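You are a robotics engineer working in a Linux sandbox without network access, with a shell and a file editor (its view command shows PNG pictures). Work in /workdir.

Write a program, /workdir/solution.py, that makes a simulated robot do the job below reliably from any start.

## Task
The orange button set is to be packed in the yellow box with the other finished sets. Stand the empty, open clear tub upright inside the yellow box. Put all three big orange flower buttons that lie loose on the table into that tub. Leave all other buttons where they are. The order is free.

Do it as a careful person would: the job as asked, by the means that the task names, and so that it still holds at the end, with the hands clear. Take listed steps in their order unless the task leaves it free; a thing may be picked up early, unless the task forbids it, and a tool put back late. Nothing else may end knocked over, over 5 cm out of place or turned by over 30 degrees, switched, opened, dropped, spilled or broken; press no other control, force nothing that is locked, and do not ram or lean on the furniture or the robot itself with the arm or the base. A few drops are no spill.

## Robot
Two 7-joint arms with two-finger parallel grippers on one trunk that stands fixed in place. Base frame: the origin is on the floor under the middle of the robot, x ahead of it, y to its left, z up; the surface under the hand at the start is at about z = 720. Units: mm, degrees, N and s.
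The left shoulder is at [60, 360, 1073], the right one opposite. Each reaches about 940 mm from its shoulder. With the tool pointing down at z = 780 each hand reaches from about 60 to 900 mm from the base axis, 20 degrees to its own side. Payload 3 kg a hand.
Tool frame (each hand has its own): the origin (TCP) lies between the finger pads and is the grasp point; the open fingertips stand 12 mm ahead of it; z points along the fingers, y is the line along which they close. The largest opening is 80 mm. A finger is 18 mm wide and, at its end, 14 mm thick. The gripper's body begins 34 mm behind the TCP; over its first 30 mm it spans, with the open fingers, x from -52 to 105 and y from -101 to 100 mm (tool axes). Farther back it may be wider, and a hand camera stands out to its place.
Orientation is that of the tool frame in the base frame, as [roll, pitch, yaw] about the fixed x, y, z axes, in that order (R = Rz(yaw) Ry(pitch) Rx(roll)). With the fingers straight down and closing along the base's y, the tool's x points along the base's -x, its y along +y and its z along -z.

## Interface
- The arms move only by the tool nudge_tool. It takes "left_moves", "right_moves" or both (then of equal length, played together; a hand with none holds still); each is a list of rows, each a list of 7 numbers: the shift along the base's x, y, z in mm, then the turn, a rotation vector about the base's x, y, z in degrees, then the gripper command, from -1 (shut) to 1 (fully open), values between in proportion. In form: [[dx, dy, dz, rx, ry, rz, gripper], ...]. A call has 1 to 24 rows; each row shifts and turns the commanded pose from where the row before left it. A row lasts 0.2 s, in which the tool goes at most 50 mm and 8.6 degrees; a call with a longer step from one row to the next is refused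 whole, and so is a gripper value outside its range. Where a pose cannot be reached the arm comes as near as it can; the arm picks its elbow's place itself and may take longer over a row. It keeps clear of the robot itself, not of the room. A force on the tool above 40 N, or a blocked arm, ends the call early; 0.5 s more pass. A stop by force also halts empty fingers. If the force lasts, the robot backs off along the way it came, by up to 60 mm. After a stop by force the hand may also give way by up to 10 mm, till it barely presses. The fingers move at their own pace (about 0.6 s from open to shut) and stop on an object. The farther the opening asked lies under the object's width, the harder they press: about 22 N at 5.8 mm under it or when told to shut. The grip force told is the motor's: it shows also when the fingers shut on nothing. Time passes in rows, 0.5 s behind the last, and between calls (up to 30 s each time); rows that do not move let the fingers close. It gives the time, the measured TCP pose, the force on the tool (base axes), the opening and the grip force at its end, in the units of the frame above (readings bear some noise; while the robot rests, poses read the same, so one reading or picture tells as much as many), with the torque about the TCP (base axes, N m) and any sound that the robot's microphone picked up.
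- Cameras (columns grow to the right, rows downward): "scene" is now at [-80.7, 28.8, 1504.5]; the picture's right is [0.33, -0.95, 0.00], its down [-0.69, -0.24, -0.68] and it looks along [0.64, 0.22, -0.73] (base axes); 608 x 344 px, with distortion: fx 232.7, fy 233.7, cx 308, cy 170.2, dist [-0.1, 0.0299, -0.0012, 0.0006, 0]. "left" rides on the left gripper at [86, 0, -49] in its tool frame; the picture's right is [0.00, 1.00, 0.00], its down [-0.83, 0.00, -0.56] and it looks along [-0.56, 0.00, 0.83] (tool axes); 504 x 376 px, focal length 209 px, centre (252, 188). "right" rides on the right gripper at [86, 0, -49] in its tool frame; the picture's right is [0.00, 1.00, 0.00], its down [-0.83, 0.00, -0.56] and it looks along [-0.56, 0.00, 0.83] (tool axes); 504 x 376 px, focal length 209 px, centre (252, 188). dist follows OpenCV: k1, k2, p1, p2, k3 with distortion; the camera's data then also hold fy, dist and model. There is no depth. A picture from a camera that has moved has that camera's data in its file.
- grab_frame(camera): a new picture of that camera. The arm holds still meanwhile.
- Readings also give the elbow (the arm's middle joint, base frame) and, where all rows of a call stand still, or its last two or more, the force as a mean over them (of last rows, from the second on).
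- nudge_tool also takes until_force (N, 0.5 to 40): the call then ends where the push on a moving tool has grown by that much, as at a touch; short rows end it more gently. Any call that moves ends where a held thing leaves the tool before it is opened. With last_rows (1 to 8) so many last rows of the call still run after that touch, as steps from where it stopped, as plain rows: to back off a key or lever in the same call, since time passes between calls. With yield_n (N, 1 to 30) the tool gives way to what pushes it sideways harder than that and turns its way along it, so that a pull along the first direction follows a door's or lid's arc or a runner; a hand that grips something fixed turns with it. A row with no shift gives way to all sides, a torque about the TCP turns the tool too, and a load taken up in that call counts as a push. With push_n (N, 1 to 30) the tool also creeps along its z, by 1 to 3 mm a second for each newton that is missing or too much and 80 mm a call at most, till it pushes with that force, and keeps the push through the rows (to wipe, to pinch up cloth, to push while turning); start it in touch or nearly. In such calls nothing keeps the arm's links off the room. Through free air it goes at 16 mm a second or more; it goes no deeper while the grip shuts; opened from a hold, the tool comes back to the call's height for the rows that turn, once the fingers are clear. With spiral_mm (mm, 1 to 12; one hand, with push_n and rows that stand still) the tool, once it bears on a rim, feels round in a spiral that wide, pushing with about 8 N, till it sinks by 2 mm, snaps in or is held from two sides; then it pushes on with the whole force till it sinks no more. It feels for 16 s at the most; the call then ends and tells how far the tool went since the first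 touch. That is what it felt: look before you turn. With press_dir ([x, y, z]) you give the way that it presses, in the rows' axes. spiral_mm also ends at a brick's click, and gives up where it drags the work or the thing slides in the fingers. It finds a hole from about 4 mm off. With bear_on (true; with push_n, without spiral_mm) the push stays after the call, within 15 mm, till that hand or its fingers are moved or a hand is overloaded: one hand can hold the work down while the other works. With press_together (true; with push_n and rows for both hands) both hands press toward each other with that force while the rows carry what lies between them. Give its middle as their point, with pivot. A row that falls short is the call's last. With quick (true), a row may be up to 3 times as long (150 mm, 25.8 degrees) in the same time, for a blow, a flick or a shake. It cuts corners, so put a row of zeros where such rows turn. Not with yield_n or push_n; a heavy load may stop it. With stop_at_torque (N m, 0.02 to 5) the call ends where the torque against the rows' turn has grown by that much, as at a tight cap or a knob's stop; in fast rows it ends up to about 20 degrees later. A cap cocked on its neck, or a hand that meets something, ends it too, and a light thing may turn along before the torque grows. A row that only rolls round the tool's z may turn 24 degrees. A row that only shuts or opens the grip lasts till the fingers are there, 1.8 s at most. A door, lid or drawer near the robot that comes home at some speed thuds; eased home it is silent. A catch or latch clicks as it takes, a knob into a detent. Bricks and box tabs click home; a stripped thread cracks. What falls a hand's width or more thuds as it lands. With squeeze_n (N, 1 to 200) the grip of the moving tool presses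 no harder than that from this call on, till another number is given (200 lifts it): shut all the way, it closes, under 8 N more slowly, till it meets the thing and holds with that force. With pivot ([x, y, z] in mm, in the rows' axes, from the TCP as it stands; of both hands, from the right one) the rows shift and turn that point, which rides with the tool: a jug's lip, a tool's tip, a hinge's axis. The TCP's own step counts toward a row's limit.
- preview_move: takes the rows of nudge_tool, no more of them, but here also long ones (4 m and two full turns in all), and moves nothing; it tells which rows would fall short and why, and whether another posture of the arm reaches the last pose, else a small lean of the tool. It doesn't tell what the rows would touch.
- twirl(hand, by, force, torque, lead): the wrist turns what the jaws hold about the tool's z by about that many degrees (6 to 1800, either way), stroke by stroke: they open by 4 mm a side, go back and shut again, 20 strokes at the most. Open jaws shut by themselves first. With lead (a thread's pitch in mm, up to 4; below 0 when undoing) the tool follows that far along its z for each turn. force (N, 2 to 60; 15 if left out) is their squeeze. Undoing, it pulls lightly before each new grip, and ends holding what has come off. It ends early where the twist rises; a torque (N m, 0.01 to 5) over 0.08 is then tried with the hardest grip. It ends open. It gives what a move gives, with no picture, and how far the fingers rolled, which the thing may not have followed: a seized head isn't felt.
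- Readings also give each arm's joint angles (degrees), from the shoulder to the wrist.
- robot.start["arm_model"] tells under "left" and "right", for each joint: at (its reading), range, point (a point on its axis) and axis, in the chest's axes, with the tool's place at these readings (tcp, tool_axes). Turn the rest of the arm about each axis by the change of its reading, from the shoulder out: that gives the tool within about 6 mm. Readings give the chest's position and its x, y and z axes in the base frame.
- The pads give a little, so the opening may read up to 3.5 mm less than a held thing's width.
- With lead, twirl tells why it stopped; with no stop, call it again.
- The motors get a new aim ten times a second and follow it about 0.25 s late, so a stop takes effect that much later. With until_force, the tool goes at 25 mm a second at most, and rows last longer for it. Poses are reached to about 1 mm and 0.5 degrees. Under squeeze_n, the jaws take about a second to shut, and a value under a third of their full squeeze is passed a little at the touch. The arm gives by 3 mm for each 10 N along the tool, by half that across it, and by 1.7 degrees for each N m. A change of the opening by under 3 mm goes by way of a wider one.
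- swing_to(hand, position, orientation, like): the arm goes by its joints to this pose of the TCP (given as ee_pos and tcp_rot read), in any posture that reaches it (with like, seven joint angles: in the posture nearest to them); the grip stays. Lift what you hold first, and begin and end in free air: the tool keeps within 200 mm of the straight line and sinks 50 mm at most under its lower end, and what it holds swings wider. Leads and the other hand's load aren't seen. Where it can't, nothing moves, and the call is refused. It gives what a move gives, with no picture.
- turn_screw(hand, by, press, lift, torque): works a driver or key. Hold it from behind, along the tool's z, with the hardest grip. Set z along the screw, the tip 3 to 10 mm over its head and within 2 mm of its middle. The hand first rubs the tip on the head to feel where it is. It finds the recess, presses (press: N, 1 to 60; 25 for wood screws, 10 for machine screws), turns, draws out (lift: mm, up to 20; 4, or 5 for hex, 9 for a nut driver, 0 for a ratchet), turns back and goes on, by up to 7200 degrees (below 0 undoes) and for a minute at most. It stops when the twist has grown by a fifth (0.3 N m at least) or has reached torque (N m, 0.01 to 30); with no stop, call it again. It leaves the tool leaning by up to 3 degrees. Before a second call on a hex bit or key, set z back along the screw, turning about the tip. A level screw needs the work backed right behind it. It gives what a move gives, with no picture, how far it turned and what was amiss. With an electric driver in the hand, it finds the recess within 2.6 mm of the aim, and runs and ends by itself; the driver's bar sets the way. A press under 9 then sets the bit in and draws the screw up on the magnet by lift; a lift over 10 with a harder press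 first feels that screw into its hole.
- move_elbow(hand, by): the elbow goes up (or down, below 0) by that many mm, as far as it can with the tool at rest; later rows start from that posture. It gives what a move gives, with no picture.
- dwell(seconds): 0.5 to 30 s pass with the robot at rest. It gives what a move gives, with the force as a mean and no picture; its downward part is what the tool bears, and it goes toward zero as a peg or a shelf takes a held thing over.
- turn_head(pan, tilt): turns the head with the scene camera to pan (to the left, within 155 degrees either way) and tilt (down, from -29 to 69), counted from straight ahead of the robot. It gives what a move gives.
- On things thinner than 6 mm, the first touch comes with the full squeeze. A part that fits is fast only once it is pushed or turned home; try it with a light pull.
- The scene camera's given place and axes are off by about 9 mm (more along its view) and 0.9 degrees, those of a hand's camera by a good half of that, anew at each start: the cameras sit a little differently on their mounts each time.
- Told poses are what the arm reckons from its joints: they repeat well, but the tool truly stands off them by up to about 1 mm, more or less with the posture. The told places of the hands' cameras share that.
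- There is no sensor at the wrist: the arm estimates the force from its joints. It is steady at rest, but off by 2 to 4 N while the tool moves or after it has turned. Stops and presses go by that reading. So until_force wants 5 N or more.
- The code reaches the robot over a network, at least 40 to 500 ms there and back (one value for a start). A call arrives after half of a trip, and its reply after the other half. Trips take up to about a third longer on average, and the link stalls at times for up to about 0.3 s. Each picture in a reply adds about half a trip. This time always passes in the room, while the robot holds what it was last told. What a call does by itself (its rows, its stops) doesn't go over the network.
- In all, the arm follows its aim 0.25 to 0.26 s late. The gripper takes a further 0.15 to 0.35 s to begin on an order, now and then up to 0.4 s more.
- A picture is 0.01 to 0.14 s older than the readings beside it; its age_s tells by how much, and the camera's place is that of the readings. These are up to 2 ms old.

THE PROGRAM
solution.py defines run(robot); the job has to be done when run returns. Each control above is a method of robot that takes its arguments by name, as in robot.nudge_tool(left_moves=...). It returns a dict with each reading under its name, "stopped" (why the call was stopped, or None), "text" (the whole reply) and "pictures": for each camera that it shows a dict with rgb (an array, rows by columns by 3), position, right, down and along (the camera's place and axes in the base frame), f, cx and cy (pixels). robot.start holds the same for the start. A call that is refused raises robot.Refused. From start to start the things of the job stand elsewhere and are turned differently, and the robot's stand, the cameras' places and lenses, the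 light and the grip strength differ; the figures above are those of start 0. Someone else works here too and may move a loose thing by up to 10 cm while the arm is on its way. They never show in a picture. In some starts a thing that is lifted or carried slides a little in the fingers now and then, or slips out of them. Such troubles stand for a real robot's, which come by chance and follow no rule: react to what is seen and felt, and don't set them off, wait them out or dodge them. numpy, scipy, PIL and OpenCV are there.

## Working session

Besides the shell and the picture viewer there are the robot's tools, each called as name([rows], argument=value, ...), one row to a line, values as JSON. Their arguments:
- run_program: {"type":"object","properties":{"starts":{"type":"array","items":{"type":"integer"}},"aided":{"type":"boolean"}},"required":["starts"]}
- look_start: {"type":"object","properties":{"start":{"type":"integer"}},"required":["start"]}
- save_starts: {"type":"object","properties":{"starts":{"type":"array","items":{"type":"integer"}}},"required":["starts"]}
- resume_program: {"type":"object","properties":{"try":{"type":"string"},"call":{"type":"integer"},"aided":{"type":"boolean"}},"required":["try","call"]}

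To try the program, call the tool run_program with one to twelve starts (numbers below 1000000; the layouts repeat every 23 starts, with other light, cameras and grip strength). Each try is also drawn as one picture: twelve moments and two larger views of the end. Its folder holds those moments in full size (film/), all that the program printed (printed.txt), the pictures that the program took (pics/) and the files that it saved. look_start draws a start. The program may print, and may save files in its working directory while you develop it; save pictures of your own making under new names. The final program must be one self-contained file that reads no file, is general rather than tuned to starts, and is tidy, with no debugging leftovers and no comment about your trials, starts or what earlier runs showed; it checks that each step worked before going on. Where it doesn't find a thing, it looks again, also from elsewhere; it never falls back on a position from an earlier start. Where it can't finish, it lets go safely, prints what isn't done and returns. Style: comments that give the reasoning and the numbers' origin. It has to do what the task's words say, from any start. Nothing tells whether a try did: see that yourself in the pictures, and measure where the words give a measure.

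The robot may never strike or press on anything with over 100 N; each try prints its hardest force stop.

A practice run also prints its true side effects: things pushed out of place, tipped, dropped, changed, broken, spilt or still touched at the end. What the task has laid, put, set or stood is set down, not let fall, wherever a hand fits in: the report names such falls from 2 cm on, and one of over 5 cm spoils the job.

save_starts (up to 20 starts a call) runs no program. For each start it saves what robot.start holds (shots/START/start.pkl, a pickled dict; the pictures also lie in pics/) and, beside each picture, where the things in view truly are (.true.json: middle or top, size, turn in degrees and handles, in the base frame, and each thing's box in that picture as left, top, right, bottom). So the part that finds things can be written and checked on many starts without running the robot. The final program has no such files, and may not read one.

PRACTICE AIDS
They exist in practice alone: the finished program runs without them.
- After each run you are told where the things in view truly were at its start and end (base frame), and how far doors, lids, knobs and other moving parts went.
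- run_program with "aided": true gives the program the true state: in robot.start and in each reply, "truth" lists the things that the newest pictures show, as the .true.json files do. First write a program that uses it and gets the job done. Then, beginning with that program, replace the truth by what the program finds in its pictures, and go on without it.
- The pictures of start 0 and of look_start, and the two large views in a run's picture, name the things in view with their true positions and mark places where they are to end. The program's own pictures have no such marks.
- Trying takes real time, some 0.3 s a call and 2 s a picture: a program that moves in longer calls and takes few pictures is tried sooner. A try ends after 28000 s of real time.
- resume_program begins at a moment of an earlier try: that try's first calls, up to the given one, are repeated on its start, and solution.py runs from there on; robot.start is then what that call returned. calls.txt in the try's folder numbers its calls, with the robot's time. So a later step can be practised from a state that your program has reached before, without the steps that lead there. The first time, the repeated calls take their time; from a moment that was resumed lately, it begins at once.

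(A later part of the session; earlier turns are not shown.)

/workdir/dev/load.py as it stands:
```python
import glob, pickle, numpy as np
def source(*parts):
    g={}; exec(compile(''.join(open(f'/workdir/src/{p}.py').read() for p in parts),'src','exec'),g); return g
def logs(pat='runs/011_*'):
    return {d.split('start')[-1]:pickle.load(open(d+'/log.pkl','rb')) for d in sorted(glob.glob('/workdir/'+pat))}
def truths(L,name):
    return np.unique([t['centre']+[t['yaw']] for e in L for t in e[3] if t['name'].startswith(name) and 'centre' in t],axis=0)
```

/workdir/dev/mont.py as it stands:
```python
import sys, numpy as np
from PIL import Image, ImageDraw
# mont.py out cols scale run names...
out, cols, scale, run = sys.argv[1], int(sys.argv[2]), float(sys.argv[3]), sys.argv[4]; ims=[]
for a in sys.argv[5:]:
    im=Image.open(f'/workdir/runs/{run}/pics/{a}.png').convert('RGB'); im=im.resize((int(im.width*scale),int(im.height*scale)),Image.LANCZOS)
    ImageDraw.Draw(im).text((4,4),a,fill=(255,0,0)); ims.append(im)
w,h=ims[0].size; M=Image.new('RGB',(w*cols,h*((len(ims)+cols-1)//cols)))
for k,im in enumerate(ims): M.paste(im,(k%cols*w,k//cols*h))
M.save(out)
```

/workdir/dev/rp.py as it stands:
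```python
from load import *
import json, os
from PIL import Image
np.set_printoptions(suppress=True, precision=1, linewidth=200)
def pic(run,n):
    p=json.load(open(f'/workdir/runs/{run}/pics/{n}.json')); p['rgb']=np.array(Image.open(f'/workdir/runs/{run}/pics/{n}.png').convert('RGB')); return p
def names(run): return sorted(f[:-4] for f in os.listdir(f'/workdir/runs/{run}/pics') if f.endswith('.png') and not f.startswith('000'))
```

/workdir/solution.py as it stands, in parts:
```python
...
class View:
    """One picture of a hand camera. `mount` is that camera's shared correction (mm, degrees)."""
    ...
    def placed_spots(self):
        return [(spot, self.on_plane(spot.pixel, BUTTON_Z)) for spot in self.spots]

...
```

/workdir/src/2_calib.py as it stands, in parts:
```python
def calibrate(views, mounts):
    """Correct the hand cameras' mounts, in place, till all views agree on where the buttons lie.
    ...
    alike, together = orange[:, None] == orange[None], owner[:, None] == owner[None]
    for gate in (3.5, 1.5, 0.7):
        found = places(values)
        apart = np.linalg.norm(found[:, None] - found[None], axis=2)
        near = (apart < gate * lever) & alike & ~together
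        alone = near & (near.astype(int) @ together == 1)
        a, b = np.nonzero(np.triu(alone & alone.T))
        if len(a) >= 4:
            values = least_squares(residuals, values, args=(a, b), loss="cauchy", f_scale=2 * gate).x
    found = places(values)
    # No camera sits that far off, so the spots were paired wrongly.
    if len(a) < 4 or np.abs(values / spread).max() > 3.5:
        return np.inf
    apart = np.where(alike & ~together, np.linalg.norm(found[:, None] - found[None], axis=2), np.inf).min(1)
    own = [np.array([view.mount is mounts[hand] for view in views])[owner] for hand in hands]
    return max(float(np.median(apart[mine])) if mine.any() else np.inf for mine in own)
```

run_program(starts=[11500,11502,11504,11506,11508,11510,11512,11514,11516,11518,11520,11522])

```text
start 11500: the program ran to its end; ended at 165 s after 90 calls; force stops 0; side effects: none; picture: runs/052_start11500/film.png
truly, at the start (base frame, mm): sorting tub middle [369.0, -98.0, 740.0], turned -171.0 degrees; yellow box top [642.0, 171.0, 722.0], turned -86.0 degrees; 20 mm spare flower button middle [481.0, -192.0, 722.0], turned -166.0 degrees; 20 mm spare flower button middle [486.0, -126.0, 722.0], turned -66.0 degrees; yellow box middle [642.0, 171.0, 761.0], turned -86.0 degrees; 12 mm button middle [596.0, 185.0, 729.0], turned -59.0 degrees; 12 mm button middle [600.0, 172.0, 729.0], turned -75.0 degrees; 12 mm button middle [607.0, 182.0, 729.0], turned -59.0 degrees; 12 mm domed button middle [633.0, 164.0, 732.0], turned -77.0 degrees; silver button bag middle [636.0, 159.0, 732.0], its own corners [[684.0, 151.0, 730.0], [665.0, 197.0, 743.0], [593.0, 169.0, 736.0], [612.0, 123.0, 724.0]], 100% lying open; 12 mm button middle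 [603.0, 195.0, 727.0], turned -52.0 degrees; grey button bag middle [612.0, 168.0, 727.0], its own corners [[622.0, 216.0, 724.0], [574.0, 199.0, 732.0], [600.0, 126.0, 727.0], [648.0, 143.0, 722.0]], 100% lying open; 12 mm domed button middle [643.0, 167.0, 732.0], turned -78.0 degrees; 12 mm button middle [577.0, 181.0, 724.0], turned -80.0 degrees; 12 mm button middle [588.0, 173.0, 724.0], turned -89.0 degrees; 12 mm button middle [577.0, 169.0, 724.0], turned -68.0 degrees
truly, at the end (base frame, mm): sorting tub middle [640.0, 182.0, 754.0], turned -86.0 degrees; yellow box top [642.0, 171.0, 722.0], turned -86.0 degrees; 20 mm spare flower button middle [630.0, 181.0, 737.0], turned 178.0 degrees; 20 mm spare flower button middle [647.0, 198.0, 738.0], turned 143.0 degrees; 20 mm spare flower button middle [646.0, 167.0, 738.0], turned -62.0 degrees; 15 mm domed button middle [635.0, -489.0, 727.0], turned -26.0 degrees; 15 mm button middle [648.0, -476.0, 730.0], turned 48.0 degrees; 12.5 mm button middle [616.0, -343.0, 722.0], turned -50.0 degrees; 15 mm flower button middle [681.0, -477.0, 731.0], turned -61.0 degrees; mixed button tub middle [693.0, -467.0, 745.0], turned -93.0 degrees; 15 mm button middle [681.0, -436.0, 730.0], turned 103.0 degrees; mixed button tub lid middle [697.0, -463.0, 723.0], turned -93.0 degrees; 18 mm spare button middle [530.0, -240.0, 722.0], turned -90.0 degrees; 12 mm button middle [584.0, 191.0, 724.0], turned -67.0 degrees; 12 mm button middle [604.0, 195.0, 727.0], turned -50.0 degrees; 12 mm button middle [594.0, 188.0, 729.0], turned -58.0 degrees
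Done.

start 11502: the program ran to its end; ended at 188 s after 91 calls; force stops 0; side effects: none; picture: runs/052_start11502/film.png
truly, at the start (base frame, mm): sorting tub middle [275.0, 5.0, 740.0], turned -178.0 degrees; yellow box top [668.0, 154.0, 722.0], turned -87.0 degrees; 20 mm spare flower button middle [487.0, -101.0, 722.0], turned -6.0 degrees; 20 mm spare flower button middle [457.0, -58.0, 722.0], turned -4.0 degrees; 20 mm spare flower button middle [385.0, -233.0, 722.0], turned 109.0 degrees; yellow box middle [668.0, 154.0, 761.0], turned -87.0 degrees; 12 mm button middle [622.0, 169.0, 729.0], turned -60.0 degrees; 12 mm button middle [630.0, 179.0, 727.0], turned -53.0 degrees; 12 mm button middle [634.0, 165.0, 729.0], turned -59.0 degrees; 12 mm button middle [626.0, 155.0, 729.0], turned -75.0 degrees; 12 mm button middle [611.0, 175.0, 724.0], turned -68.0 degrees; 12 mm button middle [603.0, 165.0, 724.0], turned -81.0 degrees; 12 mm button middle [603.0, 153.0, 724.0], turned -69.0 degrees; 12 mm button middle [614.0, 158.0, 724.0], turned -89.0 degrees; 12.5 mm button middle [566.0, -343.0, 722.0], turned -50.0 degrees; grey button bag middle [638.0, 152.0, 727.0], its own corners [[649.0, 200.0, 724.0], [600.0, 183.0, 732.0], [625.0, 110.0, 727.0], [674.0, 126.0, 722.0]], 100% lying open
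truly, at the end (base frame, mm): sorting tub middle [667.0, 168.0, 754.0], turned -87.0 degrees; yellow box top [668.0, 154.0, 722.0], turned -87.0 degrees; 20 mm spare flower button middle [679.0, 153.0, 739.0], turned 157.0 degrees; 20 mm spare flower button middle [660.0, 171.0, 738.0], turned 169.0 degrees; 20 mm spare flower button middle [678.0, 178.0, 738.0], turned -108.0 degrees; 15 mm domed button middle [585.0, -489.0, 727.0], turned -26.0 degrees; 15 mm button middle [598.0, -476.0, 730.0], turned 48.0 degrees; 15 mm domed button middle [599.0, -488.0, 729.0], turned 84.0 degrees; 15 mm flower button middle [601.0, -434.0, 733.0], turned -57.0 degrees; 12.5 mm domed button middle [604.0, -454.0, 730.0], turned 135.0 degrees; 15 mm flower button middle [615.0, -474.0, 730.0], turned 102.0 degrees; 15 mm flower button middle [618.0, -463.0, 733.0], turned -81.0 degrees; 12.5 mm button middle [571.0, -384.0, 722.0], turned -70.0 degrees; 15 mm flower button middle [631.0, -477.0, 731.0], turned -61.0 degrees; mixed button tub middle [643.0, -467.0, 745.0], turned -93.0 degrees; 15 mm button middle [631.0, -436.0, 730.0], turned 103.0 degrees
Done.

start 11504: the program ran to its end; ended at 195 s after 99 calls; force stops 0; side effects: none; picture: runs/052_start11504/film.png
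truly, at the start (base frame, mm): sorting tub middle [422.0, -212.0, 740.0], turned -72.0 degrees; yellow box top [671.0, 176.0, 722.0], turned -88.0 degrees; 20 mm spare flower button middle [744.0, -253.0, 722.0], turned 0.0 degrees; 20 mm spare flower button middle [435.0, 119.0, 722.0], turned -12.0 degrees; 20 mm spare flower button middle [449.0, -358.0, 722.0], turned -32.0 degrees; 18 mm spare button middle [530.0, -240.0, 722.0], turned -90.0 degrees; yellow box middle [671.0, 176.0, 761.0], turned -88.0 degrees; pink button bag middle [629.0, 173.0, 724.0], its own corners [[611.0, 219.0, 724.0], [580.0, 177.0, 727.0], [642.0, 131.0, 723.0], [673.0, 172.0, 723.0]], 100% lying open; grey button bag middle [641.0, 174.0, 727.0], its own corners [[653.0, 222.0, 724.0], [604.0, 206.0, 732.0], [627.0, 132.0, 727.0], [676.0, 148.0, 722.0]], 100% lying open; empty zip bag middle [662.0, 24.0, 722.0], its own corners [[616.0, 40.0, 720.0], [627.0, -11.0, 721.0], [703.0, 7.0, 723.0], [692.0, 57.0, 723.0]], 100% lying open; empty zip bag middle [668.0, 31.0, 723.0], its own corners [[645.0, 75.0, 720.0], [619.0, 30.0, 721.0], [686.0, -9.0, 723.0], [713.0, 36.0, 723.0]], 100% lying open; silver button bag middle [664.0, 164.0, 732.0], its own corners [[712.0, 154.0, 730.0], [695.0, 201.0, 743.0], [622.0, 176.0, 736.0], [639.0, 129.0, 724.0]], 100% lying open; 12.5 mm button middle [621.0, -384.0, 722.0], turned -70.0 degrees; orange button bag middle [661.0, 188.0, 728.0], its own corners [[709.0, 181.0, 722.0], [689.0, 229.0, 726.0], [619.0, 198.0, 734.0], [638.0, 151.0, 729.0]], 100% lying open; empty zip bag middle [688.0, 32.0, 721.0], its own corners [[691.0, 81.0, 721.0], [646.0, 57.0, 720.0], [682.0, -12.0, 721.0], [728.0, 12.0, 721.0]], 100% lying open; 15 mm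 flower button middle [651.0, -434.0, 733.0], turned -57.0 degrees
truly, at the end (base frame, mm): sorting tub middle [671.0, 191.0, 754.0], turned -88.0 degrees; yellow box top [671.0, 176.0, 722.0], turned -88.0 degrees; 20 mm spare flower button middle [680.0, 191.0, 738.0], turned 2.0 degrees; 20 mm spare flower button middle [663.0, 206.0, 737.0], turned -37.0 degrees; 20 mm spare flower button middle [666.0, 174.0, 739.0], turned 74.0 degrees; 15 mm domed button middle [635.0, -489.0, 727.0], turned -26.0 degrees; 15 mm button middle [648.0, -476.0, 730.0], turned 48.0 degrees; 15 mm flower button middle [669.0, -463.0, 733.0], turned -81.0 degrees; 12.5 mm button middle [616.0, -343.0, 722.0], turned -50.0 degrees; mixed button tub middle [693.0, -467.0, 745.0], turned -93.0 degrees; mixed button tub lid middle [697.0, -463.0, 723.0], turned -93.0 degrees; 18 mm spare button middle [530.0, -240.0, 722.0], turned -90.0 degrees; 12 mm button middle [614.0, 198.0, 724.0], turned -69.0 degrees; 12 mm button middle [633.0, 201.0, 727.0], turned -54.0 degrees; 12 mm button middle [607.0, 189.0, 724.0], turned -82.0 degrees; 12 mm button middle [625.0, 191.0, 729.0], turned -62.0 degrees
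Looking again, as the right hand lost what it held
Done.

start 11506: the program ran to its end; ended at 205 s after 111 calls; force stops 1, the hardest at 40 N; side effects: none; picture: runs/052_start11506/film.png
truly, at the start (base frame, mm): sorting tub middle [229.0, 44.0, 740.0], turned -21.0 degrees; yellow box top [618.0, 204.0, 722.0], turned -87.0 degrees; 20 mm spare flower button middle [523.0, -231.0, 722.0], turned -4.0 degrees; 20 mm spare flower button middle [512.0, -87.0, 722.0], turned -69.0 degrees; unzipped bag middle [599.0, -177.0, 721.0], its own corners [[619.0, -132.0, 721.0], [567.0, -139.0, 720.0], [578.0, -216.0, 721.0], [629.0, -209.0, 721.0]], 100% lying open; 18 mm spare button middle [430.0, -190.0, 722.0], turned -90.0 degrees; yellow box middle [618.0, 204.0, 761.0], turned -87.0 degrees; 12.5 mm button middle [516.0, -293.0, 722.0], turned -50.0 degrees; 12.5 mm button middle [542.0, -312.0, 722.0], turned -90.0 degrees; 12 mm button middle [572.0, 219.0, 729.0], turned -60.0 degrees; 12 mm button middle [580.0, 229.0, 727.0], turned -53.0 degrees; 12 mm button middle [584.0, 216.0, 729.0], turned -59.0 degrees; 12 mm button middle [576.0, 206.0, 729.0], turned -75.0 degrees; 12 mm button middle [591.0, 232.0, 725.0], turned -75.0 degrees; 12 mm button middle [561.0, 225.0, 724.0], turned -68.0 degrees; 12 mm button middle [595.0, 220.0, 727.0], turned -86.0 degrees
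truly, at the end (base frame, mm): sorting tub middle [617.0, 221.0, 754.0], turned -87.0 degrees; yellow box top [618.0, 204.0, 722.0], turned -87.0 degrees; 20 mm spare flower button middle [628.0, 221.0, 738.0], turned -56.0 degrees; 20 mm spare flower button middle [613.0, 203.0, 739.0], turned -106.0 degrees; 20 mm spare flower button middle [607.0, 238.0, 736.0], turned -137.0 degrees; 15 mm domed button middle [535.0, -439.0, 727.0], turned -26.0 degrees; 12.5 mm flower button middle [555.0, -447.0, 730.0], turned 52.0 degrees; 15 mm button middle [548.0, -426.0, 730.0], turned 48.0 degrees; 15 mm domed button middle [549.0, -437.0, 729.0], turned 84.0 degrees; 12.5 mm button middle [558.0, -435.0, 730.0], turned -53.0 degrees; 15 mm flower button middle [565.0, -424.0, 730.0], turned 102.0 degrees; 12.5 mm domed button middle [554.0, -404.0, 730.0], turned 135.0 degrees; 15 mm flower button middle [569.0, -413.0, 733.0], turned -81.0 degrees; 12.5 mm domed button middle [543.0, -398.0, 727.0], turned 167.0 degrees; 12.5 mm flower button middle [537.0, -387.0, 728.0], turned -12.0 degrees; 12.5 mm button middle [570.0, -434.0, 728.0], turned -97.0 degrees
Looking again, as the left hand lost what it held
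Done.

start 11508: the program ran to its end; ended at 164 s after 89 calls; force stops 0; side effects: none; picture: runs/052_start11508/film.png
truly, at the start (base frame, mm): sorting tub middle [370.0, -137.0, 740.0], turned -93.0 degrees; yellow box top [718.0, 154.0, 722.0], turned -87.0 degrees; 20 mm spare flower button middle [519.0, -204.0, 722.0], turned 147.0 degrees; 20 mm spare flower button middle [488.0, -203.0, 722.0], turned -132.0 degrees; yellow box middle [718.0, 154.0, 761.0], turned -87.0 degrees; pink button bag middle [676.0, 150.0, 724.0], its own corners [[657.0, 196.0, 725.0], [627.0, 153.0, 727.0], [690.0, 108.0, 723.0], [720.0, 151.0, 723.0]], 100% lying open; grey button bag middle [688.0, 152.0, 727.0], its own corners [[699.0, 200.0, 724.0], [650.0, 183.0, 732.0], [675.0, 110.0, 727.0], [724.0, 126.0, 722.0]], 100% lying open; silver button bag middle [711.0, 143.0, 732.0], its own corners [[760.0, 135.0, 731.0], [740.0, 181.0, 744.0], [669.0, 153.0, 736.0], [688.0, 107.0, 724.0]], 100% lying open; orange button bag middle [708.0, 167.0, 728.0], its own corners [[756.0, 160.0, 722.0], [735.0, 207.0, 726.0], [665.0, 175.0, 734.0], [686.0, 128.0, 729.0]], 100% lying open; 18 mm spare button middle [530.0, -240.0, 722.0], turned -90.0 degrees; empty zip bag middle [668.0, 31.0, 723.0], its own corners [[645.0, 75.0, 720.0], [619.0, 30.0, 721.0], [686.0, -9.0, 723.0], [713.0, 36.0, 723.0]], 100% lying open; empty zip bag middle [662.0, 24.0, 722.0], its own corners [[616.0, 40.0, 720.0], [627.0, -11.0, 721.0], [703.0, 6.0, 723.0], [692.0, 57.0, 723.0]], 100% lying open; green button bag middle [765.0, 154.0, 732.0], its own corners [[740.0, 196.0, 738.0], [716.0, 151.0, 729.0], [785.0, 115.0, 726.0], [809.0, 160.0, 736.0]], 100% lying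 open; empty zip bag middle [688.0, 32.0, 721.0], its own corners [[691.0, 81.0, 721.0], [646.0, 56.0, 720.0], [682.0, -12.0, 721.0], [728.0, 12.0, 721.0]], 100% lying open; black button bag middle [762.0, 176.0, 726.0], its own corners [[798.0, 143.0, 724.0], [807.0, 194.0, 726.0], [731.0, 207.0, 729.0], [722.0, 156.0, 727.0]], 100% lying open; empty zip bag middle [705.0, 35.0, 721.0], its own corners [[659.0, 18.0, 720.0], [700.0, -14.0, 720.0], [747.0, 48.0, 720.0], [706.0, 80.0, 721.0]], 100% lying open
truly, at the end (base frame, mm): sorting tub middle [719.0, 168.0, 754.0], turned -86.0 degrees; yellow box top [718.0, 154.0, 722.0], turned -87.0 degrees; 20 mm spare flower button middle [725.0, 172.0, 738.0], turned 78.0 degrees; 20 mm spare flower button middle [710.0, 187.0, 737.0], turned -101.0 degrees; 20 mm spare flower button middle [712.0, 151.0, 738.0], turned -177.0 degrees; 15 mm domed button middle [635.0, -489.0, 727.0], turned -26.0 degrees; 15 mm button middle [648.0, -476.0, 730.0], turned 48.0 degrees; 12.5 mm button middle [616.0, -343.0, 722.0], turned -50.0 degrees; 15 mm flower button middle [681.0, -477.0, 731.0], turned -61.0 degrees; mixed button tub middle [693.0, -467.0, 745.0], turned -93.0 degrees; mixed button tub lid middle [697.0, -463.0, 723.0], turned -93.0 degrees; 18 mm spare button middle [530.0, -240.0, 722.0], turned -90.0 degrees; unzipped bag middle [699.0, -227.0, 721.0], its own corners [[719.0, -182.0, 721.0], [667.0, -189.0, 720.0], [678.0, -266.0, 721.0], [729.0, -259.0, 721.0]], 100% lying open
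Done.

start 11510: the program ran to its end; ended at 272 s after 138 calls; force stops 0; side effects: none; picture: runs/052_start11510/film.png
truly, at the start (base frame, mm): sorting tub middle [298.0, -37.0, 740.0], turned -4.0 degrees; yellow box top [668.0, 154.0, 722.0], turned -87.0 degrees; 20 mm spare flower button middle [474.0, -171.0, 722.0], turned 135.0 degrees; 20 mm spare flower button middle [254.0, 218.0, 722.0], turned -117.0 degrees; 20 mm spare flower button middle [587.0, -217.0, 722.0], turned -103.0 degrees; yellow box middle [668.0, 154.0, 761.0], turned -87.0 degrees; 12 mm button middle [695.0, 175.0, 734.0], turned -62.0 degrees; 12 mm domed button middle [669.0, 152.0, 732.0], turned -78.0 degrees; silver button bag middle [661.0, 143.0, 732.0], its own corners [[710.0, 135.0, 731.0], [690.0, 181.0, 744.0], [619.0, 153.0, 736.0], [638.0, 107.0, 724.0]], 100% lying open; 12 mm domed button middle [659.0, 148.0, 732.0], turned -78.0 degrees; 12 mm button middle [689.0, 165.0, 732.0], turned -63.0 degrees; 12 mm button middle [706.0, 170.0, 735.0], turned -72.0 degrees; 12 mm button middle [634.0, 165.0, 729.0], turned -59.0 degrees; 12 mm button middle [622.0, 169.0, 729.0], turned -60.0 degrees; 12 mm button middle [701.0, 160.0, 733.0], turned -76.0 degrees; 12 mm button middle [626.0, 155.0, 729.0], turned -75.0 degrees
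truly, at the end (base frame, mm): sorting tub middle [669.0, 165.0, 754.0], turned 92.0 degrees; yellow box top [668.0, 154.0, 722.0], turned -87.0 degrees; 20 mm spare flower button middle [677.0, 180.0, 738.0], turned -3.0 degrees; 20 mm spare flower button middle [660.0, 162.0, 738.0], turned -3.0 degrees; 20 mm spare flower button middle [678.0, 148.0, 738.0], turned 16.0 degrees; 15 mm domed button middle [585.0, -489.0, 727.0], turned -26.0 degrees; 15 mm button middle [598.0, -476.0, 730.0], turned 48.0 degrees; 15 mm domed button middle [599.0, -488.0, 729.0], turned 84.0 degrees; 15 mm flower button middle [601.0, -434.0, 733.0], turned -57.0 degrees; 12.5 mm domed button middle [604.0, -454.0, 730.0], turned 135.0 degrees; 15 mm flower button middle [615.0, -474.0, 730.0], turned 102.0 degrees; 15 mm flower button middle [618.0, -463.0, 733.0], turned -81.0 degrees; 12.5 mm button middle [571.0, -384.0, 722.0], turned -70.0 degrees; 15 mm flower button middle [631.0, -477.0, 731.0], turned -61.0 degrees; mixed button tub middle [643.0, -467.0, 745.0], turned -93.0 degrees; 15 mm button middle [631.0, -436.0, 730.0], turned 103.0 degrees
Looking again, as the fingers did not get hold of a button
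Looking again, as the right hand lost what it held
Done.

start 11512: the program ran to its end; ended at 153 s after 90 calls; force stops 0; side effects: none; picture: runs/052_start11512/film.png
truly, at the start (base frame, mm): sorting tub middle [421.0, -4.0, 740.0], turned -42.0 degrees; yellow box top [668.0, 154.0, 722.0], turned -87.0 degrees; 20 mm spare flower button middle [418.0, -159.0, 722.0], turned 168.0 degrees; 20 mm spare flower button middle [422.0, 140.0, 722.0], turned -70.0 degrees; 20 mm spare flower button middle [505.0, -169.0, 722.0], turned -55.0 degrees; yellow box middle [668.0, 154.0, 761.0], turned -87.0 degrees; 12 mm button middle [613.0, 145.0, 724.0], turned -64.0 degrees; pink button bag middle [626.0, 150.0, 724.0], its own corners [[607.0, 196.0, 725.0], [577.0, 153.0, 727.0], [640.0, 108.0, 723.0], [670.0, 151.0, 723.0]], 100% lying open; grey button bag middle [638.0, 152.0, 727.0], its own corners [[649.0, 200.0, 724.0], [600.0, 183.0, 732.0], [625.0, 110.0, 727.0], [674.0, 126.0, 722.0]], 100% lying open; silver button bag middle [661.0, 143.0, 732.0], its own corners [[710.0, 135.0, 731.0], [690.0, 181.0, 744.0], [619.0, 153.0, 736.0], [638.0, 107.0, 724.0]], 100% lying open; orange button bag middle [658.0, 167.0, 728.0], its own corners [[706.0, 160.0, 722.0], [685.0, 207.0, 726.0], [615.0, 175.0, 734.0], [636.0, 128.0, 729.0]], 100% lying open; empty zip bag middle [618.0, 31.0, 723.0], its own corners [[595.0, 75.0, 720.0], [569.0, 30.0, 721.0], [636.0, -9.0, 723.0], [663.0, 36.0, 723.0]], 100% lying open; empty zip bag middle [612.0, 24.0, 722.0], its own corners [[566.0, 40.0, 720.0], [577.0, -11.0, 721.0], [653.0, 6.0, 723.0], [642.0, 57.0, 723.0]], 100% lying open; empty zip bag middle [638.0, 32.0, 721.0], its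 own corners [[641.0, 81.0, 721.0], [596.0, 56.0, 720.0], [632.0, -12.0, 721.0], [678.0, 12.0, 721.0]], 100% lying open; empty zip bag middle [655.0, 35.0, 721.0], its own corners [[609.0, 18.0, 720.0], [650.0, -14.0, 720.0], [697.0, 48.0, 720.0], [656.0, 80.0, 721.0]], 100% lying open; green button bag middle [715.0, 154.0, 732.0], its own corners [[690.0, 196.0, 738.0], [666.0, 151.0, 729.0], [735.0, 115.0, 726.0], [759.0, 160.0, 736.0]], 100% lying open
truly, at the end (base frame, mm): sorting tub middle [667.0, 168.0, 754.0], turned -87.0 degrees; yellow box top [668.0, 154.0, 722.0], turned -87.0 degrees; 20 mm spare flower button middle [708.0, 175.0, 745.0], turned -119.0 degrees; 20 mm spare flower button middle [679.0, 156.0, 739.0], turned -115.0 degrees; 20 mm spare flower button middle [677.0, 185.0, 737.0], turned -71.0 degrees; 15 mm domed button middle [585.0, -489.0, 727.0], turned -26.0 degrees; 15 mm button middle [598.0, -476.0, 730.0], turned 48.0 degrees; 15 mm flower button middle [601.0, -434.0, 733.0], turned -57.0 degrees; 12.5 mm domed button middle [604.0, -454.0, 730.0], turned 135.0 degrees; 15 mm flower button middle [618.0, -463.0, 733.0], turned -81.0 degrees; 12.5 mm button middle [571.0, -384.0, 722.0], turned -70.0 degrees; 15 mm flower button middle [631.0, -477.0, 731.0], turned -61.0 degrees; mixed button tub middle [643.0, -467.0, 745.0], turned -93.0 degrees; 15 mm button middle [631.0, -436.0, 730.0], turned 103.0 degrees; 15 mm button middle [641.0, -448.0, 732.0], turned -117.0 degrees; 12.5 mm button middle [566.0, -343.0, 722.0], turned -50.0 degrees
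Done.

start 11514: the program ran to its end; ended at 251 s after 151 calls; force stops 1, the hardest at 40 N; side effects: none; picture: runs/052_start11514/film.png
truly, at the start (base frame, mm): sorting tub middle [282.0, -161.0, 740.0], turned 159.0 degrees; yellow box top [645.0, 124.0, 722.0], turned 93.0 degrees; 20 mm spare flower button middle [596.0, -388.0, 722.0], turned 62.0 degrees; 20 mm spare flower button middle [497.0, 38.0, 722.0], turned 133.0 degrees; 20 mm spare flower button middle [574.0, -240.0, 722.0], turned 11.0 degrees; yellow box middle [645.0, 124.0, 761.0], turned 93.0 degrees; 12 mm button middle [608.0, 109.0, 735.0], turned 107.0 degrees; 12 mm button middle [595.0, 123.0, 733.0], turned 104.0 degrees; green button bag middle [598.0, 124.0, 732.0], its own corners [[623.0, 82.0, 738.0], [647.0, 127.0, 729.0], [578.0, 163.0, 726.0], [554.0, 118.0, 736.0]], 100% lying open; 12 mm button middle [579.0, 95.0, 724.0], turned 106.0 degrees; 12 mm button middle [618.0, 104.0, 734.0], turned 117.0 degrees; 12 mm button middle [574.0, 107.0, 724.0], turned 99.0 degrees; 12 mm button middle [592.0, 93.0, 724.0], turned 96.0 degrees; 12 mm button middle [587.0, 104.0, 724.0], turned 111.0 degrees; black button bag middle [601.0, 103.0, 726.0], its own corners [[565.0, 136.0, 724.0], [556.0, 84.0, 726.0], [632.0, 71.0, 729.0], [641.0, 122.0, 727.0]], 100% lying open; 12 mm button middle [599.0, 134.0, 731.0], turned 90.0 degrees
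truly, at the end (base frame, mm): sorting tub middle [648.0, 108.0, 754.0], turned -86.0 degrees; yellow box top [645.0, 124.0, 722.0], turned 93.0 degrees; 20 mm spare flower button middle [639.0, 107.0, 738.0], turned 145.0 degrees; 20 mm spare flower button middle [660.0, 95.0, 737.0], turned 102.0 degrees; 20 mm spare flower button middle [655.0, 124.0, 738.0], turned 60.0 degrees; 15 mm flower button middle [601.0, -484.0, 733.0], turned -57.0 degrees; 12.5 mm button middle [571.0, -434.0, 722.0], turned -70.0 degrees; 12.5 mm domed button middle [593.0, -498.0, 727.0], turned 167.0 degrees; 15 mm domed button middle [585.0, -539.0, 727.0], turned -26.0 degrees; 15 mm button middle [598.0, -526.0, 730.0], turned 48.0 degrees; 12.5 mm domed button middle [604.0, -504.0, 730.0], turned 135.0 degrees; 12.5 mm button middle [566.0, -393.0, 722.0], turned -50.0 degrees; 15 mm flower button middle [618.0, -513.0, 733.0], turned -81.0 degrees; 12.5 mm button middle [592.0, -412.0, 722.0], turned -90.0 degrees; 15 mm button middle [631.0, -486.0, 730.0], turned 103.0 degrees; mixed button tub middle [643.0, -517.0, 745.0], turned -93.0 degrees
Looking again, as the right hand lost what it held
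Looking again, as the right hand lost what it held
Done.

start 11516: the program ran to its end; ended at 307 s after 178 calls; force stops 0; side effects: none; picture: runs/052_start11516/film.png
truly, at the start (base frame, mm): sorting tub middle [434.0, -12.0, 740.0], turned -171.0 degrees; yellow box top [618.0, 204.0, 722.0], turned -87.0 degrees; 20 mm spare flower button middle [457.0, -330.0, 722.0], turned -3.0 degrees; yellow box middle [618.0, 204.0, 761.0], turned -87.0 degrees; 12 mm button middle [656.0, 220.0, 735.0], turned -72.0 degrees; 12 mm button middle [644.0, 225.0, 734.0], turned -62.0 degrees; 12 mm button middle [651.0, 210.0, 733.0], turned -76.0 degrees; 12 mm button middle [668.0, 206.0, 734.0], turned -76.0 degrees; 12 mm button middle [639.0, 215.0, 732.0], turned -63.0 degrees; green button bag middle [665.0, 205.0, 732.0], its own corners [[640.0, 247.0, 738.0], [616.0, 202.0, 729.0], [685.0, 166.0, 726.0], [709.0, 210.0, 736.0]], 100% lying open; 12 mm domed button middle [619.0, 202.0, 732.0], turned -78.0 degrees; 12 mm button middle [641.0, 204.0, 731.0], turned -71.0 degrees; silver button bag middle [611.0, 193.0, 732.0], its own corners [[660.0, 185.0, 731.0], [640.0, 231.0, 744.0], [569.0, 203.0, 736.0], [588.0, 157.0, 724.0]], 100% lying open; 12 mm button middle [653.0, 198.0, 731.0], turned -88.0 degrees; 12 mm button middle [664.0, 196.0, 731.0], turned -90.0 degrees; 12 mm domed button middle [629.0, 194.0, 731.0], turned -74.0 degrees
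truly, at the end (base frame, mm): sorting tub middle [617.0, 219.0, 755.0], turned 94.0 degrees; yellow box top [618.0, 204.0, 722.0], turned -87.0 degrees; 20 mm spare flower button middle [627.0, 217.0, 739.0], turned -145.0 degrees; 20 mm spare flower button middle [612.0, 199.0, 739.0], turned 142.0 degrees; 20 mm spare flower button middle [606.0, 231.0, 737.0], turned 72.0 degrees; 15 mm domed button middle [535.0, -439.0, 727.0], turned -26.0 degrees; 12.5 mm flower button middle [555.0, -447.0, 730.0], turned 52.0 degrees; 15 mm button middle [548.0, -426.0, 730.0], turned 48.0 degrees; 15 mm domed button middle [549.0, -437.0, 729.0], turned 84.0 degrees; 12.5 mm button middle [558.0, -435.0, 730.0], turned -53.0 degrees; 15 mm flower button middle [565.0, -424.0, 730.0], turned 102.0 degrees; 12.5 mm domed button middle [554.0, -404.0, 730.0], turned 135.0 degrees; 15 mm flower button middle [569.0, -413.0, 733.0], turned -81.0 degrees; 12.5 mm domed button middle [543.0, -398.0, 727.0], turned 167.0 degrees; 12.5 mm button middle [570.0, -434.0, 728.0], turned -97.0 degrees; 15 mm flower button middle [551.0, -384.0, 733.0], turned -57.0 degrees
Looking again, as the cameras could not be brought to agree
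Looking again, as the cameras could not be brought to agree
Looking again, as the fingers did not get hold of a button
Done.

start 11518: the program ran to its end; ended at 153 s after 90 calls; force stops 0; side effects: none; picture: runs/052_start11518/film.png
truly, at the start (base frame, mm): sorting tub middle [378.0, -9.0, 740.0], turned -153.0 degrees; yellow box top [668.0, 154.0, 722.0], turned -87.0 degrees; 20 mm spare flower button middle [699.0, -284.0, 722.0], turned 163.0 degrees; 20 mm spare flower button middle [545.0, -96.0, 722.0], turned 89.0 degrees; 20 mm spare flower button middle [589.0, -170.0, 722.0], turned 46.0 degrees; yellow box middle [668.0, 154.0, 761.0], turned -87.0 degrees; silver button bag middle [661.0, 143.0, 732.0], its own corners [[710.0, 135.0, 731.0], [690.0, 181.0, 744.0], [619.0, 153.0, 736.0], [638.0, 107.0, 724.0]], 100% lying open; 12 mm domed button middle [669.0, 152.0, 732.0], turned -78.0 degrees; 12 mm domed button middle [659.0, 148.0, 732.0], turned -78.0 degrees; 12 mm button middle [706.0, 170.0, 735.0], turned -72.0 degrees; 12 mm button middle [695.0, 175.0, 734.0], turned -62.0 degrees; 12 mm button middle [689.0, 165.0, 732.0], turned -63.0 degrees; 12 mm domed button middle [679.0, 144.0, 731.0], turned -74.0 degrees; 12 mm domed button middle [657.0, 137.0, 729.0], turned -78.0 degrees; 12 mm domed button middle [668.0, 140.0, 729.0], turned -77.0 degrees; green button bag middle [715.0, 154.0, 732.0], its own corners [[690.0, 196.0, 738.0], [666.0, 151.0, 729.0], [735.0, 115.0, 726.0], [759.0, 160.0, 736.0]], 100% lying open
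truly, at the end (base frame, mm): sorting tub middle [669.0, 166.0, 755.0], turned -86.0 degrees; yellow box top [668.0, 154.0, 722.0], turned -87.0 degrees; 20 mm spare flower button middle [683.0, 149.0, 739.0], turned -166.0 degrees; 20 mm spare flower button middle [680.0, 184.0, 739.0], turned 74.0 degrees; 20 mm spare flower button middle [661.0, 164.0, 738.0], turned 29.0 degrees; 15 mm domed button middle [585.0, -489.0, 727.0], turned -26.0 degrees; 15 mm button middle [598.0, -476.0, 730.0], turned 48.0 degrees; 15 mm flower button middle [601.0, -434.0, 733.0], turned -57.0 degrees; 12.5 mm domed button middle [604.0, -454.0, 730.0], turned 135.0 degrees; 15 mm flower button middle [618.0, -463.0, 733.0], turned -81.0 degrees; 12.5 mm button middle [571.0, -384.0, 722.0], turned -70.0 degrees; 15 mm flower button middle [631.0, -477.0, 731.0], turned -61.0 degrees; mixed button tub middle [643.0, -467.0, 745.0], turned -93.0 degrees; 15 mm button middle [631.0, -436.0, 730.0], turned 103.0 degrees; 12.5 mm button middle [566.0, -343.0, 722.0], turned -50.0 degrees; 12.5 mm button middle [592.0, -362.0, 722.0], turned -90.0 degrees
Done.

start 11520: the program ran to its end; ended at 189 s after 90 calls; force stops 0; side effects: none; picture: runs/052_start11520/film.png
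truly, at the start (base frame, mm): sorting tub middle [477.0, -92.0, 740.0], turned 4.0 degrees; yellow box top [668.0, 104.0, 722.0], turned -87.0 degrees; 20 mm spare flower button middle [405.0, -236.0, 722.0], turned -118.0 degrees; 20 mm spare flower button middle [431.0, 95.0, 722.0], turned -172.0 degrees; 20 mm spare flower button middle [394.0, -337.0, 722.0], turned 118.0 degrees; 18 mm spare button middle [480.0, -290.0, 722.0], turned -90.0 degrees; 12.5 mm button middle [566.0, -393.0, 722.0], turned -50.0 degrees; 12.5 mm button middle [571.0, -434.0, 722.0], turned -70.0 degrees; 12.5 mm button middle [592.0, -412.0, 722.0], turned -90.0 degrees; 12.5 mm domed button middle [604.0, -504.0, 730.0], turned 135.0 degrees; 15 mm button middle [598.0, -526.0, 730.0], turned 48.0 degrees; 15 mm flower button middle [619.0, -513.0, 733.0], turned -81.0 degrees; unzipped bag middle [649.0, -277.0, 721.0], its own corners [[669.0, -232.0, 721.0], [617.0, -239.0, 720.0], [628.0, -316.0, 721.0], [679.0, -309.0, 721.0]], 100% lying open; 15 mm domed button middle [585.0, -539.0, 727.0], turned -26.0 degrees; 15 mm button middle [641.0, -498.0, 732.0], turned -117.0 degrees; 15 mm flower button middle [615.0, -524.0, 730.0], turned 102.0 degrees
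truly, at the end (base frame, mm): sorting tub middle [665.0, 118.0, 754.0], turned -86.0 degrees; yellow box top [668.0, 104.0, 722.0], turned -87.0 degrees; 20 mm spare flower button middle [659.0, 101.0, 738.0], turned 145.0 degrees; 20 mm spare flower button middle [677.0, 117.0, 740.0], turned 13.0 degrees; 20 mm spare flower button middle [661.0, 124.0, 738.0], turned -30.0 degrees; 15 mm flower button middle [601.0, -484.0, 733.0], turned -57.0 degrees; 12.5 mm button middle [571.0, -434.0, 722.0], turned -70.0 degrees; 12.5 mm domed button middle [593.0, -498.0, 727.0], turned 167.0 degrees; 15 mm domed button middle [585.0, -539.0, 727.0], turned -26.0 degrees; 15 mm button middle [598.0, -526.0, 730.0], turned 48.0 degrees; 12.5 mm domed button middle [604.0, -504.0, 730.0], turned 135.0 degrees; 12.5 mm button middle [566.0, -393.0, 722.0], turned -50.0 degrees; 15 mm flower button middle [619.0, -513.0, 733.0], turned -81.0 degrees; 15 mm flower button middle [615.0, -524.0, 730.0], turned 102.0 degrees; 12.5 mm button middle [592.0, -412.0, 722.0], turned -90.0 degrees; 15 mm button middle [631.0, -486.0, 730.0], turned 103.0 degrees
Done.

start 11522: the program ran to its end; ended at 200 s after 105 calls; force stops 0; side effects: none; picture: runs/052_start11522/film.png
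truly, at the start (base frame, mm): sorting tub middle [379.0, -224.0, 740.0], turned -26.0 degrees; yellow box top [668.0, 154.0, 722.0], turned -87.0 degrees; 20 mm spare flower button middle [706.0, -206.0, 722.0], turned -131.0 degrees; 20 mm spare flower button middle [476.0, -105.0, 722.0], turned 75.0 degrees; 18 mm spare button middle [480.0, -240.0, 722.0], turned -90.0 degrees; 12.5 mm button middle [566.0, -343.0, 722.0], turned -50.0 degrees; yellow box middle [668.0, 154.0, 761.0], turned -87.0 degrees; 12.5 mm button middle [592.0, -362.0, 722.0], turned -90.0 degrees; 12.5 mm button middle [571.0, -384.0, 722.0], turned -70.0 degrees; 12 mm button middle [603.0, 153.0, 724.0], turned -69.0 degrees; 12 mm button middle [613.0, 145.0, 724.0], turned -64.0 degrees; pink button bag middle [626.0, 150.0, 724.0], its own corners [[607.0, 196.0, 725.0], [577.0, 153.0, 727.0], [640.0, 108.0, 723.0], [670.0, 151.0, 723.0]], 100% lying open; grey button bag middle [638.0, 152.0, 727.0], its own corners [[649.0, 200.0, 724.0], [600.0, 183.0, 732.0], [625.0, 110.0, 727.0], [674.0, 126.0, 722.0]], 100% lying open; unzipped bag middle [649.0, -227.0, 721.0], its own corners [[669.0, -182.0, 721.0], [617.0, -189.0, 720.0], [628.0, -266.0, 721.0], [679.0, -259.0, 721.0]], 100% lying open; silver button bag middle [661.0, 143.0, 732.0], its own corners [[710.0, 135.0, 731.0], [690.0, 181.0, 744.0], [619.0, 153.0, 736.0], [638.0, 107.0, 724.0]], 100% lying open; orange button bag middle [658.0, 167.0, 728.0], its own corners [[706.0, 160.0, 722.0], [685.0, 207.0, 726.0], [615.0, 175.0, 734.0], [636.0, 128.0, 729.0]], 100% lying open
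truly, at the end (base frame, mm): sorting tub middle [666.0, 171.0, 754.0], turned 93.0 degrees; yellow box top [668.0, 154.0, 722.0], turned -87.0 degrees; 20 mm spare flower button middle [656.0, 168.0, 738.0], turned -167.0 degrees; 20 mm spare flower button middle [678.0, 156.0, 739.0], turned 170.0 degrees; 20 mm spare flower button middle [673.0, 191.0, 737.0], turned -86.0 degrees; 15 mm domed button middle [585.0, -489.0, 727.0], turned -26.0 degrees; 15 mm button middle [598.0, -476.0, 730.0], turned 48.0 degrees; 15 mm domed button middle [599.0, -488.0, 729.0], turned 84.0 degrees; 15 mm flower button middle [601.0, -434.0, 733.0], turned -57.0 degrees; 12.5 mm domed button middle [593.0, -448.0, 727.0], turned 167.0 degrees; 12.5 mm domed button middle [604.0, -454.0, 730.0], turned 135.0 degrees; 15 mm flower button middle [615.0, -474.0, 730.0], turned 102.0 degrees; 15 mm flower button middle [618.0, -463.0, 733.0], turned -81.0 degrees; 12.5 mm button middle [610.0, -443.0, 729.0], turned -85.0 degrees; 12.5 mm button middle [571.0, -384.0, 722.0], turned -70.0 degrees; 12.5 mm button middle [631.0, -459.0, 733.0], turned 28.0 degrees
Done.
```

```bash
cd /workdir/dev; cmp ../solution.py ../backup/v052.py && echo same; cat > t_11516.py <<'E'
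from rp import *
globals().update(source('0_head','1_vision','2_calib','3_outline'))
run='052_start11516'
ns=names(run); ns.sort(key=lambda n:int(n.split('_')[0]))
mounts={'left':np.zeros(6),'right':np.zeros(6)}
views=[View(pic(run,n),mounts[n.split('_')[1]],80) for n in ns[:34]]
for n,v in zip(ns,views):
    print(n,v.told_place.round(),[(*p[:2].round().astype(int).tolist(),round(s.size),'o'*int(s.orange)) for s,p in v.placed_spots() if s.crowd<0.2 and s.size>8])
E
python3 t_11516.py | cut -c1-250; python3 mont.py m0.png 2 1.3 052_start11512 $(ls ../runs/052_start11512/pics/*left.png | xargs -n1 basename | sed 's/.png//' | sort -n | tail -2)
```

```text
same
003_left [ 370.  130. 1120.] [(249, -71, 17, 'o'), (275, -59, 16, 'o'), (529, -320, 13, ''), (535, -363, 13, ''), (557, -340, 13, '')]
006_left [ 570.  141. 1059.] []
010_right [ 370. -240. 1120.] [(244, -51, 16, 'o'), (270, -39, 16, 'o'), (461, -336, 16, 'o'), (523, -297, 12, ''), (528, -340, 12, ''), (550, -317, 12, '')]
012_right [ 571. -271. 1058.] [(448, -335, 17, 'o'), (510, -296, 12, ''), (515, -339, 12, ''), (537, -316, 12, ''), (646, -443, 16, '')]
014_right [ 467. -258.  930.] [(448, -330, 18, 'o'), (511, -291, 13, ''), (517, -335, 13, ''), (539, -311, 13, '')]
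017_right [ 561. -308.  929.] [(448, -334, 18, 'o'), (517, -338, 13, ''), (512, -294, 12, ''), (540, -314, 13, '')]
021_left [298.  41. 930.] [(269, -46, 18, 'o'), (243, -59, 19, 'o'), (527, -308, 14, ''), (555, -328, 14, ''), (533, -352, 15, ''), (581, -431, 22, '')]
023_left [289. -65. 930.] [(249, -61, 18, 'o'), (276, -48, 18, 'o')]
027_left [ 370.  130. 1120.] [(249, -72, 17, 'o'), (275, -59, 17, 'o'), (529, -320, 14, ''), (535, -364, 13, ''), (556, -340, 13, '')]
029_left [ 570.  140. 1060.] []
033_right [ 370. -240. 1120.] [(244, -52, 16, 'o'), (270, -39, 15, 'o'), (461, -336, 16, 'o'), (522, -298, 13, ''), (529, -340, 12, ''), (551, -317, 12, '')]
035_right [ 571. -270. 1058.] [(448, -335, 17, 'o'), (510, -297, 12, ''), (515, -340, 12, ''), (537, -316, 12, '')]
038_right [ 330. -400. 1020.] [(561, -418, 15, ''), (464, -329, 17, 'o')]
040_right [ 520. -130. 1019.] [(260, -46, 17, 'o')]
043_right [ 641. -401. 1039.] [(639, -429, 16, ''), (788, -446, 20, '')]
047_left [ 330.  200. 1019.] []
049_left [ 471.    0. 1020.] [(518, -316, 13, ''), (523, -360, 14, ''), (546, -336, 13, '')]
052_left [ 639.  280. 1039.] []
055_right [ 466. -259.  929.] [(448, -330, 18, 'o'), (511, -291, 13, ''), (516, -335, 13, ''), (539, -311, 13, ''), (808, -452, 17, '')]
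058_right [ 560. -309.  929.] [(448, -333, 18, 'o'), (517, -338, 12, ''), (512, -293, 12, ''), (540, -314, 13, '')]
062_left [277.  27. 929.] [(271, -45, 18, 'o'), (245, -58, 18, 'o'), (528, -306, 14, ''), (556, -325, 14, ''), (534, -349, 14, ''), (584, -428, 22, '')]
064_left [263. -78. 931.] [(251, -60, 18, 'o'), (278, -47, 18, 'o')]
068_left [ 370.  131. 1120.] [(249, -71, 17, 'o'), (275, -59, 17, 'o'), (529, -319, 13, ''), (535, -363, 13, ''), (557, -340, 13, '')]
070_left [ 570.  140. 1060.] []
074_right [ 371. -241. 1120.] [(245, -52, 16, 'o'), (270, -39, 16, 'o'), (461, -336, 15, 'o'), (523, -297, 12, ''), (529, -340, 12, ''), (551, -317, 12, '')]
076_right [ 570. -270. 1059.] [(448, -335, 16, 'o'), (510, -296, 12, ''), (515, -339, 12, ''), (537, -316, 13, ''), (647, -443, 16, '')]
079_right [ 330. -400. 1020.] [(562, -418, 13, ''), (464, -329, 17, 'o'), (577, -386, 13, 'o')]
081_right [ 520. -130. 1019.] [(260, -46, 17, 'o')]
084_right [ 640. -401. 1039.] [(605, -450, 18, 'o'), (639, -430, 16, ''), (788, -446, 20, '')]
088_left [ 330.  200. 1020.] []
090_left [ 471.    0. 1020.] [(519, -316, 13, ''), (524, -360, 14, ''), (546, -337, 13, ''), (660, -480, 12, '')]
092_left [ 639.  280. 1040.] []
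096_right [ 467. -258.  929.] [(448, -330, 18, 'o'), (511, -291, 13, ''), (517, -335, 13, ''), (539, -311, 13, '')]
098_right [ 561. -308.  929.] [(448, -334, 18, 'o'), (517, -338, 12, ''), (512, -294, 12, ''), (540, -314, 13, '')]
```

View /workdir/dev/m0.png

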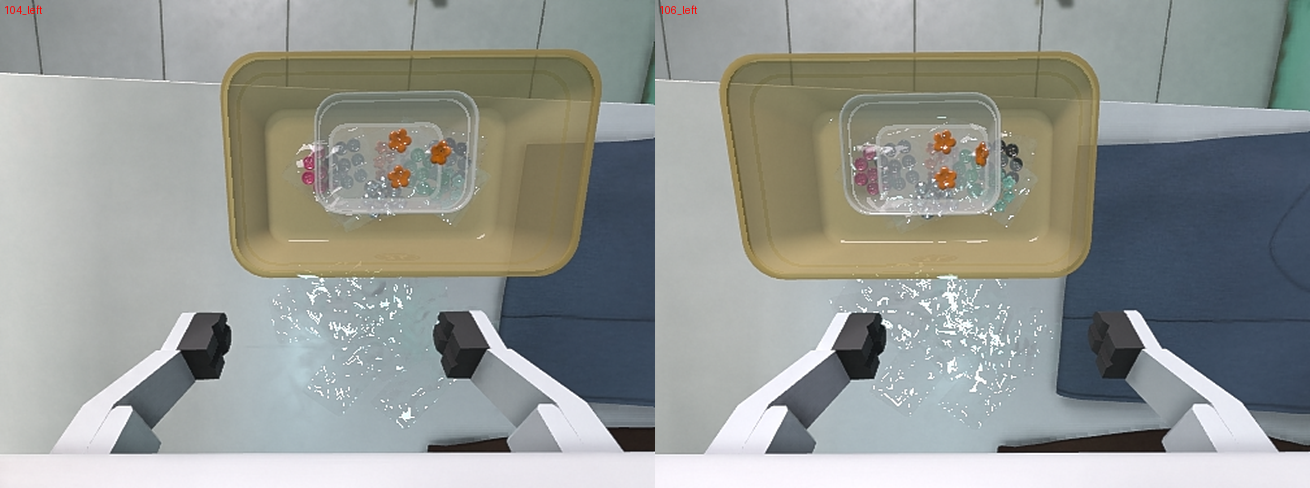

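```bash
cd /workdir/dev; cat > t_11516.py <<'E'
from rp import *
import types
src=''.join(open(f'/workdir/src/{p}.py').read() for p in('0_head','1_vision','2_calib','3_outline'))
src=src.replace("            values = least_squares(residuals, values, args=(a, b), loss=\"cauchy\", f_scale=2 * gate).x","            values = least_squares(residuals, values, args=(a, b), loss=\"cauchy\", f_scale=2 * gate).x; print('  gate',gate,len(a),values,np.abs(values/spread).max().round(1))")
exec(src)
run='052_start11516'
ns=names(run); ns.sort(key=lambda n:int(n.split('_')[0]))
mounts={'left':np.zeros(6),'right':np.zeros(6)}
views=[View(pic(run,n),mounts[n.split('_')[1]],80) for n in ns[:36]]
for V in (views[:8],views[8:22],views[22:36]):
    print(calibrate(V,mounts))
for n,v in zip(ns[22:36],views[22:36]):
    print(n,v.told_place.round(),[(*p[:2].round().astype(int).tolist(),round(s.size),'o'*int(s.orange)) for s,p in v.placed_spots() if s.crowd<0.2 and s.size>8])
E
python3 t_11516.py | cut -c1-250
```

```text
  gate 3.5 18 [ -1.8  -0.8 -20.3  -0.    1.8  -2.6  -0.6   2.1  16.8   0.7   0.3   0.4] 3.8
  gate 1.5 39 [ 1.7 -9.6 -2.2 -1.7  0.7 -1.  -0.5  2.3 17.   0.7  0.3  0.2] 2.5
  gate 0.7 41 [  1.8 -13.5   1.1  -2.6   0.6  -0.8  -0.6   2.3  17.1   0.7   0.3   0.2] 3.7
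inf
  gate 3.5 24 [  7.5   3.9 -36.8   0.8  -0.6  -1.2  -0.7   2.2  17.1   0.7   0.3   0.3] 4.6
  gate 1.5 47 [  6.   -4.  -13.6  -0.8  -0.7  -0.6  -0.8   2.1  17.4   0.6   0.4   0.4] 2.2
  gate 0.7 49 [  8.3 -14.1 -11.3  -3.   -1.2  -0.7  -1.    2.3  17.1   0.7   0.4   0.4] 4.3
inf
  gate 3.5 32 [-0.7 -8.2 18.1 -0.6  1.2  0.5 -1.3  2.4 17.5  0.7  0.4  0.3] 2.3
  gate 1.5 64 [ 1.8 -4.6 14.2  0.1  0.4  0.5 -0.6  2.4 17.5  0.7  0.3  0.3] 2.2
  gate 0.7 96 [ 2.  -4.6 14.2  0.1  0.4  0.5 -0.6  2.4 17.6  0.7  0.3  0.3] 2.2
0.41925388717159734
068_left [ 370.  131. 1120.] [(250, -57, 17, 'o'), (275, -45, 17, 'o'), (516, -294, 13, ''), (521, -335, 13, ''), (542, -313, 13, '')]
070_left [ 570.  140. 1060.] []
074_right [ 371. -241. 1120.] [(250, -57, 16, 'o'), (275, -45, 16, 'o'), (457, -330, 15, 'o'), (516, -293, 12, ''), (521, -335, 12, ''), (543, -313, 12, '')]
076_right [ 570. -270. 1059.] [(457, -330, 16, 'o'), (517, -294, 12, ''), (522, -335, 12, ''), (543, -313, 13, ''), (646, -433, 16, '')]
079_right [ 330. -400. 1020.] [(548, -414, 13, ''), (456, -331, 17, 'o'), (562, -385, 13, 'o')]
081_right [ 520. -130. 1019.] [(274, -45, 17, 'o')]
084_right [ 640. -401. 1039.] [(612, -448, 18, 'o'), (645, -429, 16, ''), (786, -445, 20, '')]
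088_left [ 330.  200. 1020.] []
090_left [ 471.    0. 1020.] [(516, -293, 13, ''), (521, -334, 14, ''), (542, -312, 13, ''), (648, -445, 12, '')]
092_left [ 639.  280. 1040.] []
096_right [ 467. -258.  929.] [(457, -330, 18, 'o'), (516, -293, 13, ''), (521, -334, 13, ''), (542, -312, 13, '')]
098_right [ 561. -308.  929.] [(457, -330, 18, 'o'), (521, -334, 12, ''), (516, -293, 12, ''), (542, -312, 13, '')]
102_left [277.  27. 930.] [(274, -45, 18, 'o'), (249, -56, 18, 'o'), (516, -293, 14, ''), (543, -312, 14, ''), (522, -334, 14, ''), (457, -330, 20, 'o'), (569, -410, 22, '')]
105_left [261. -78. 930.] [(250, -56, 18, 'o'), (275, -44, 18, 'o')]
```

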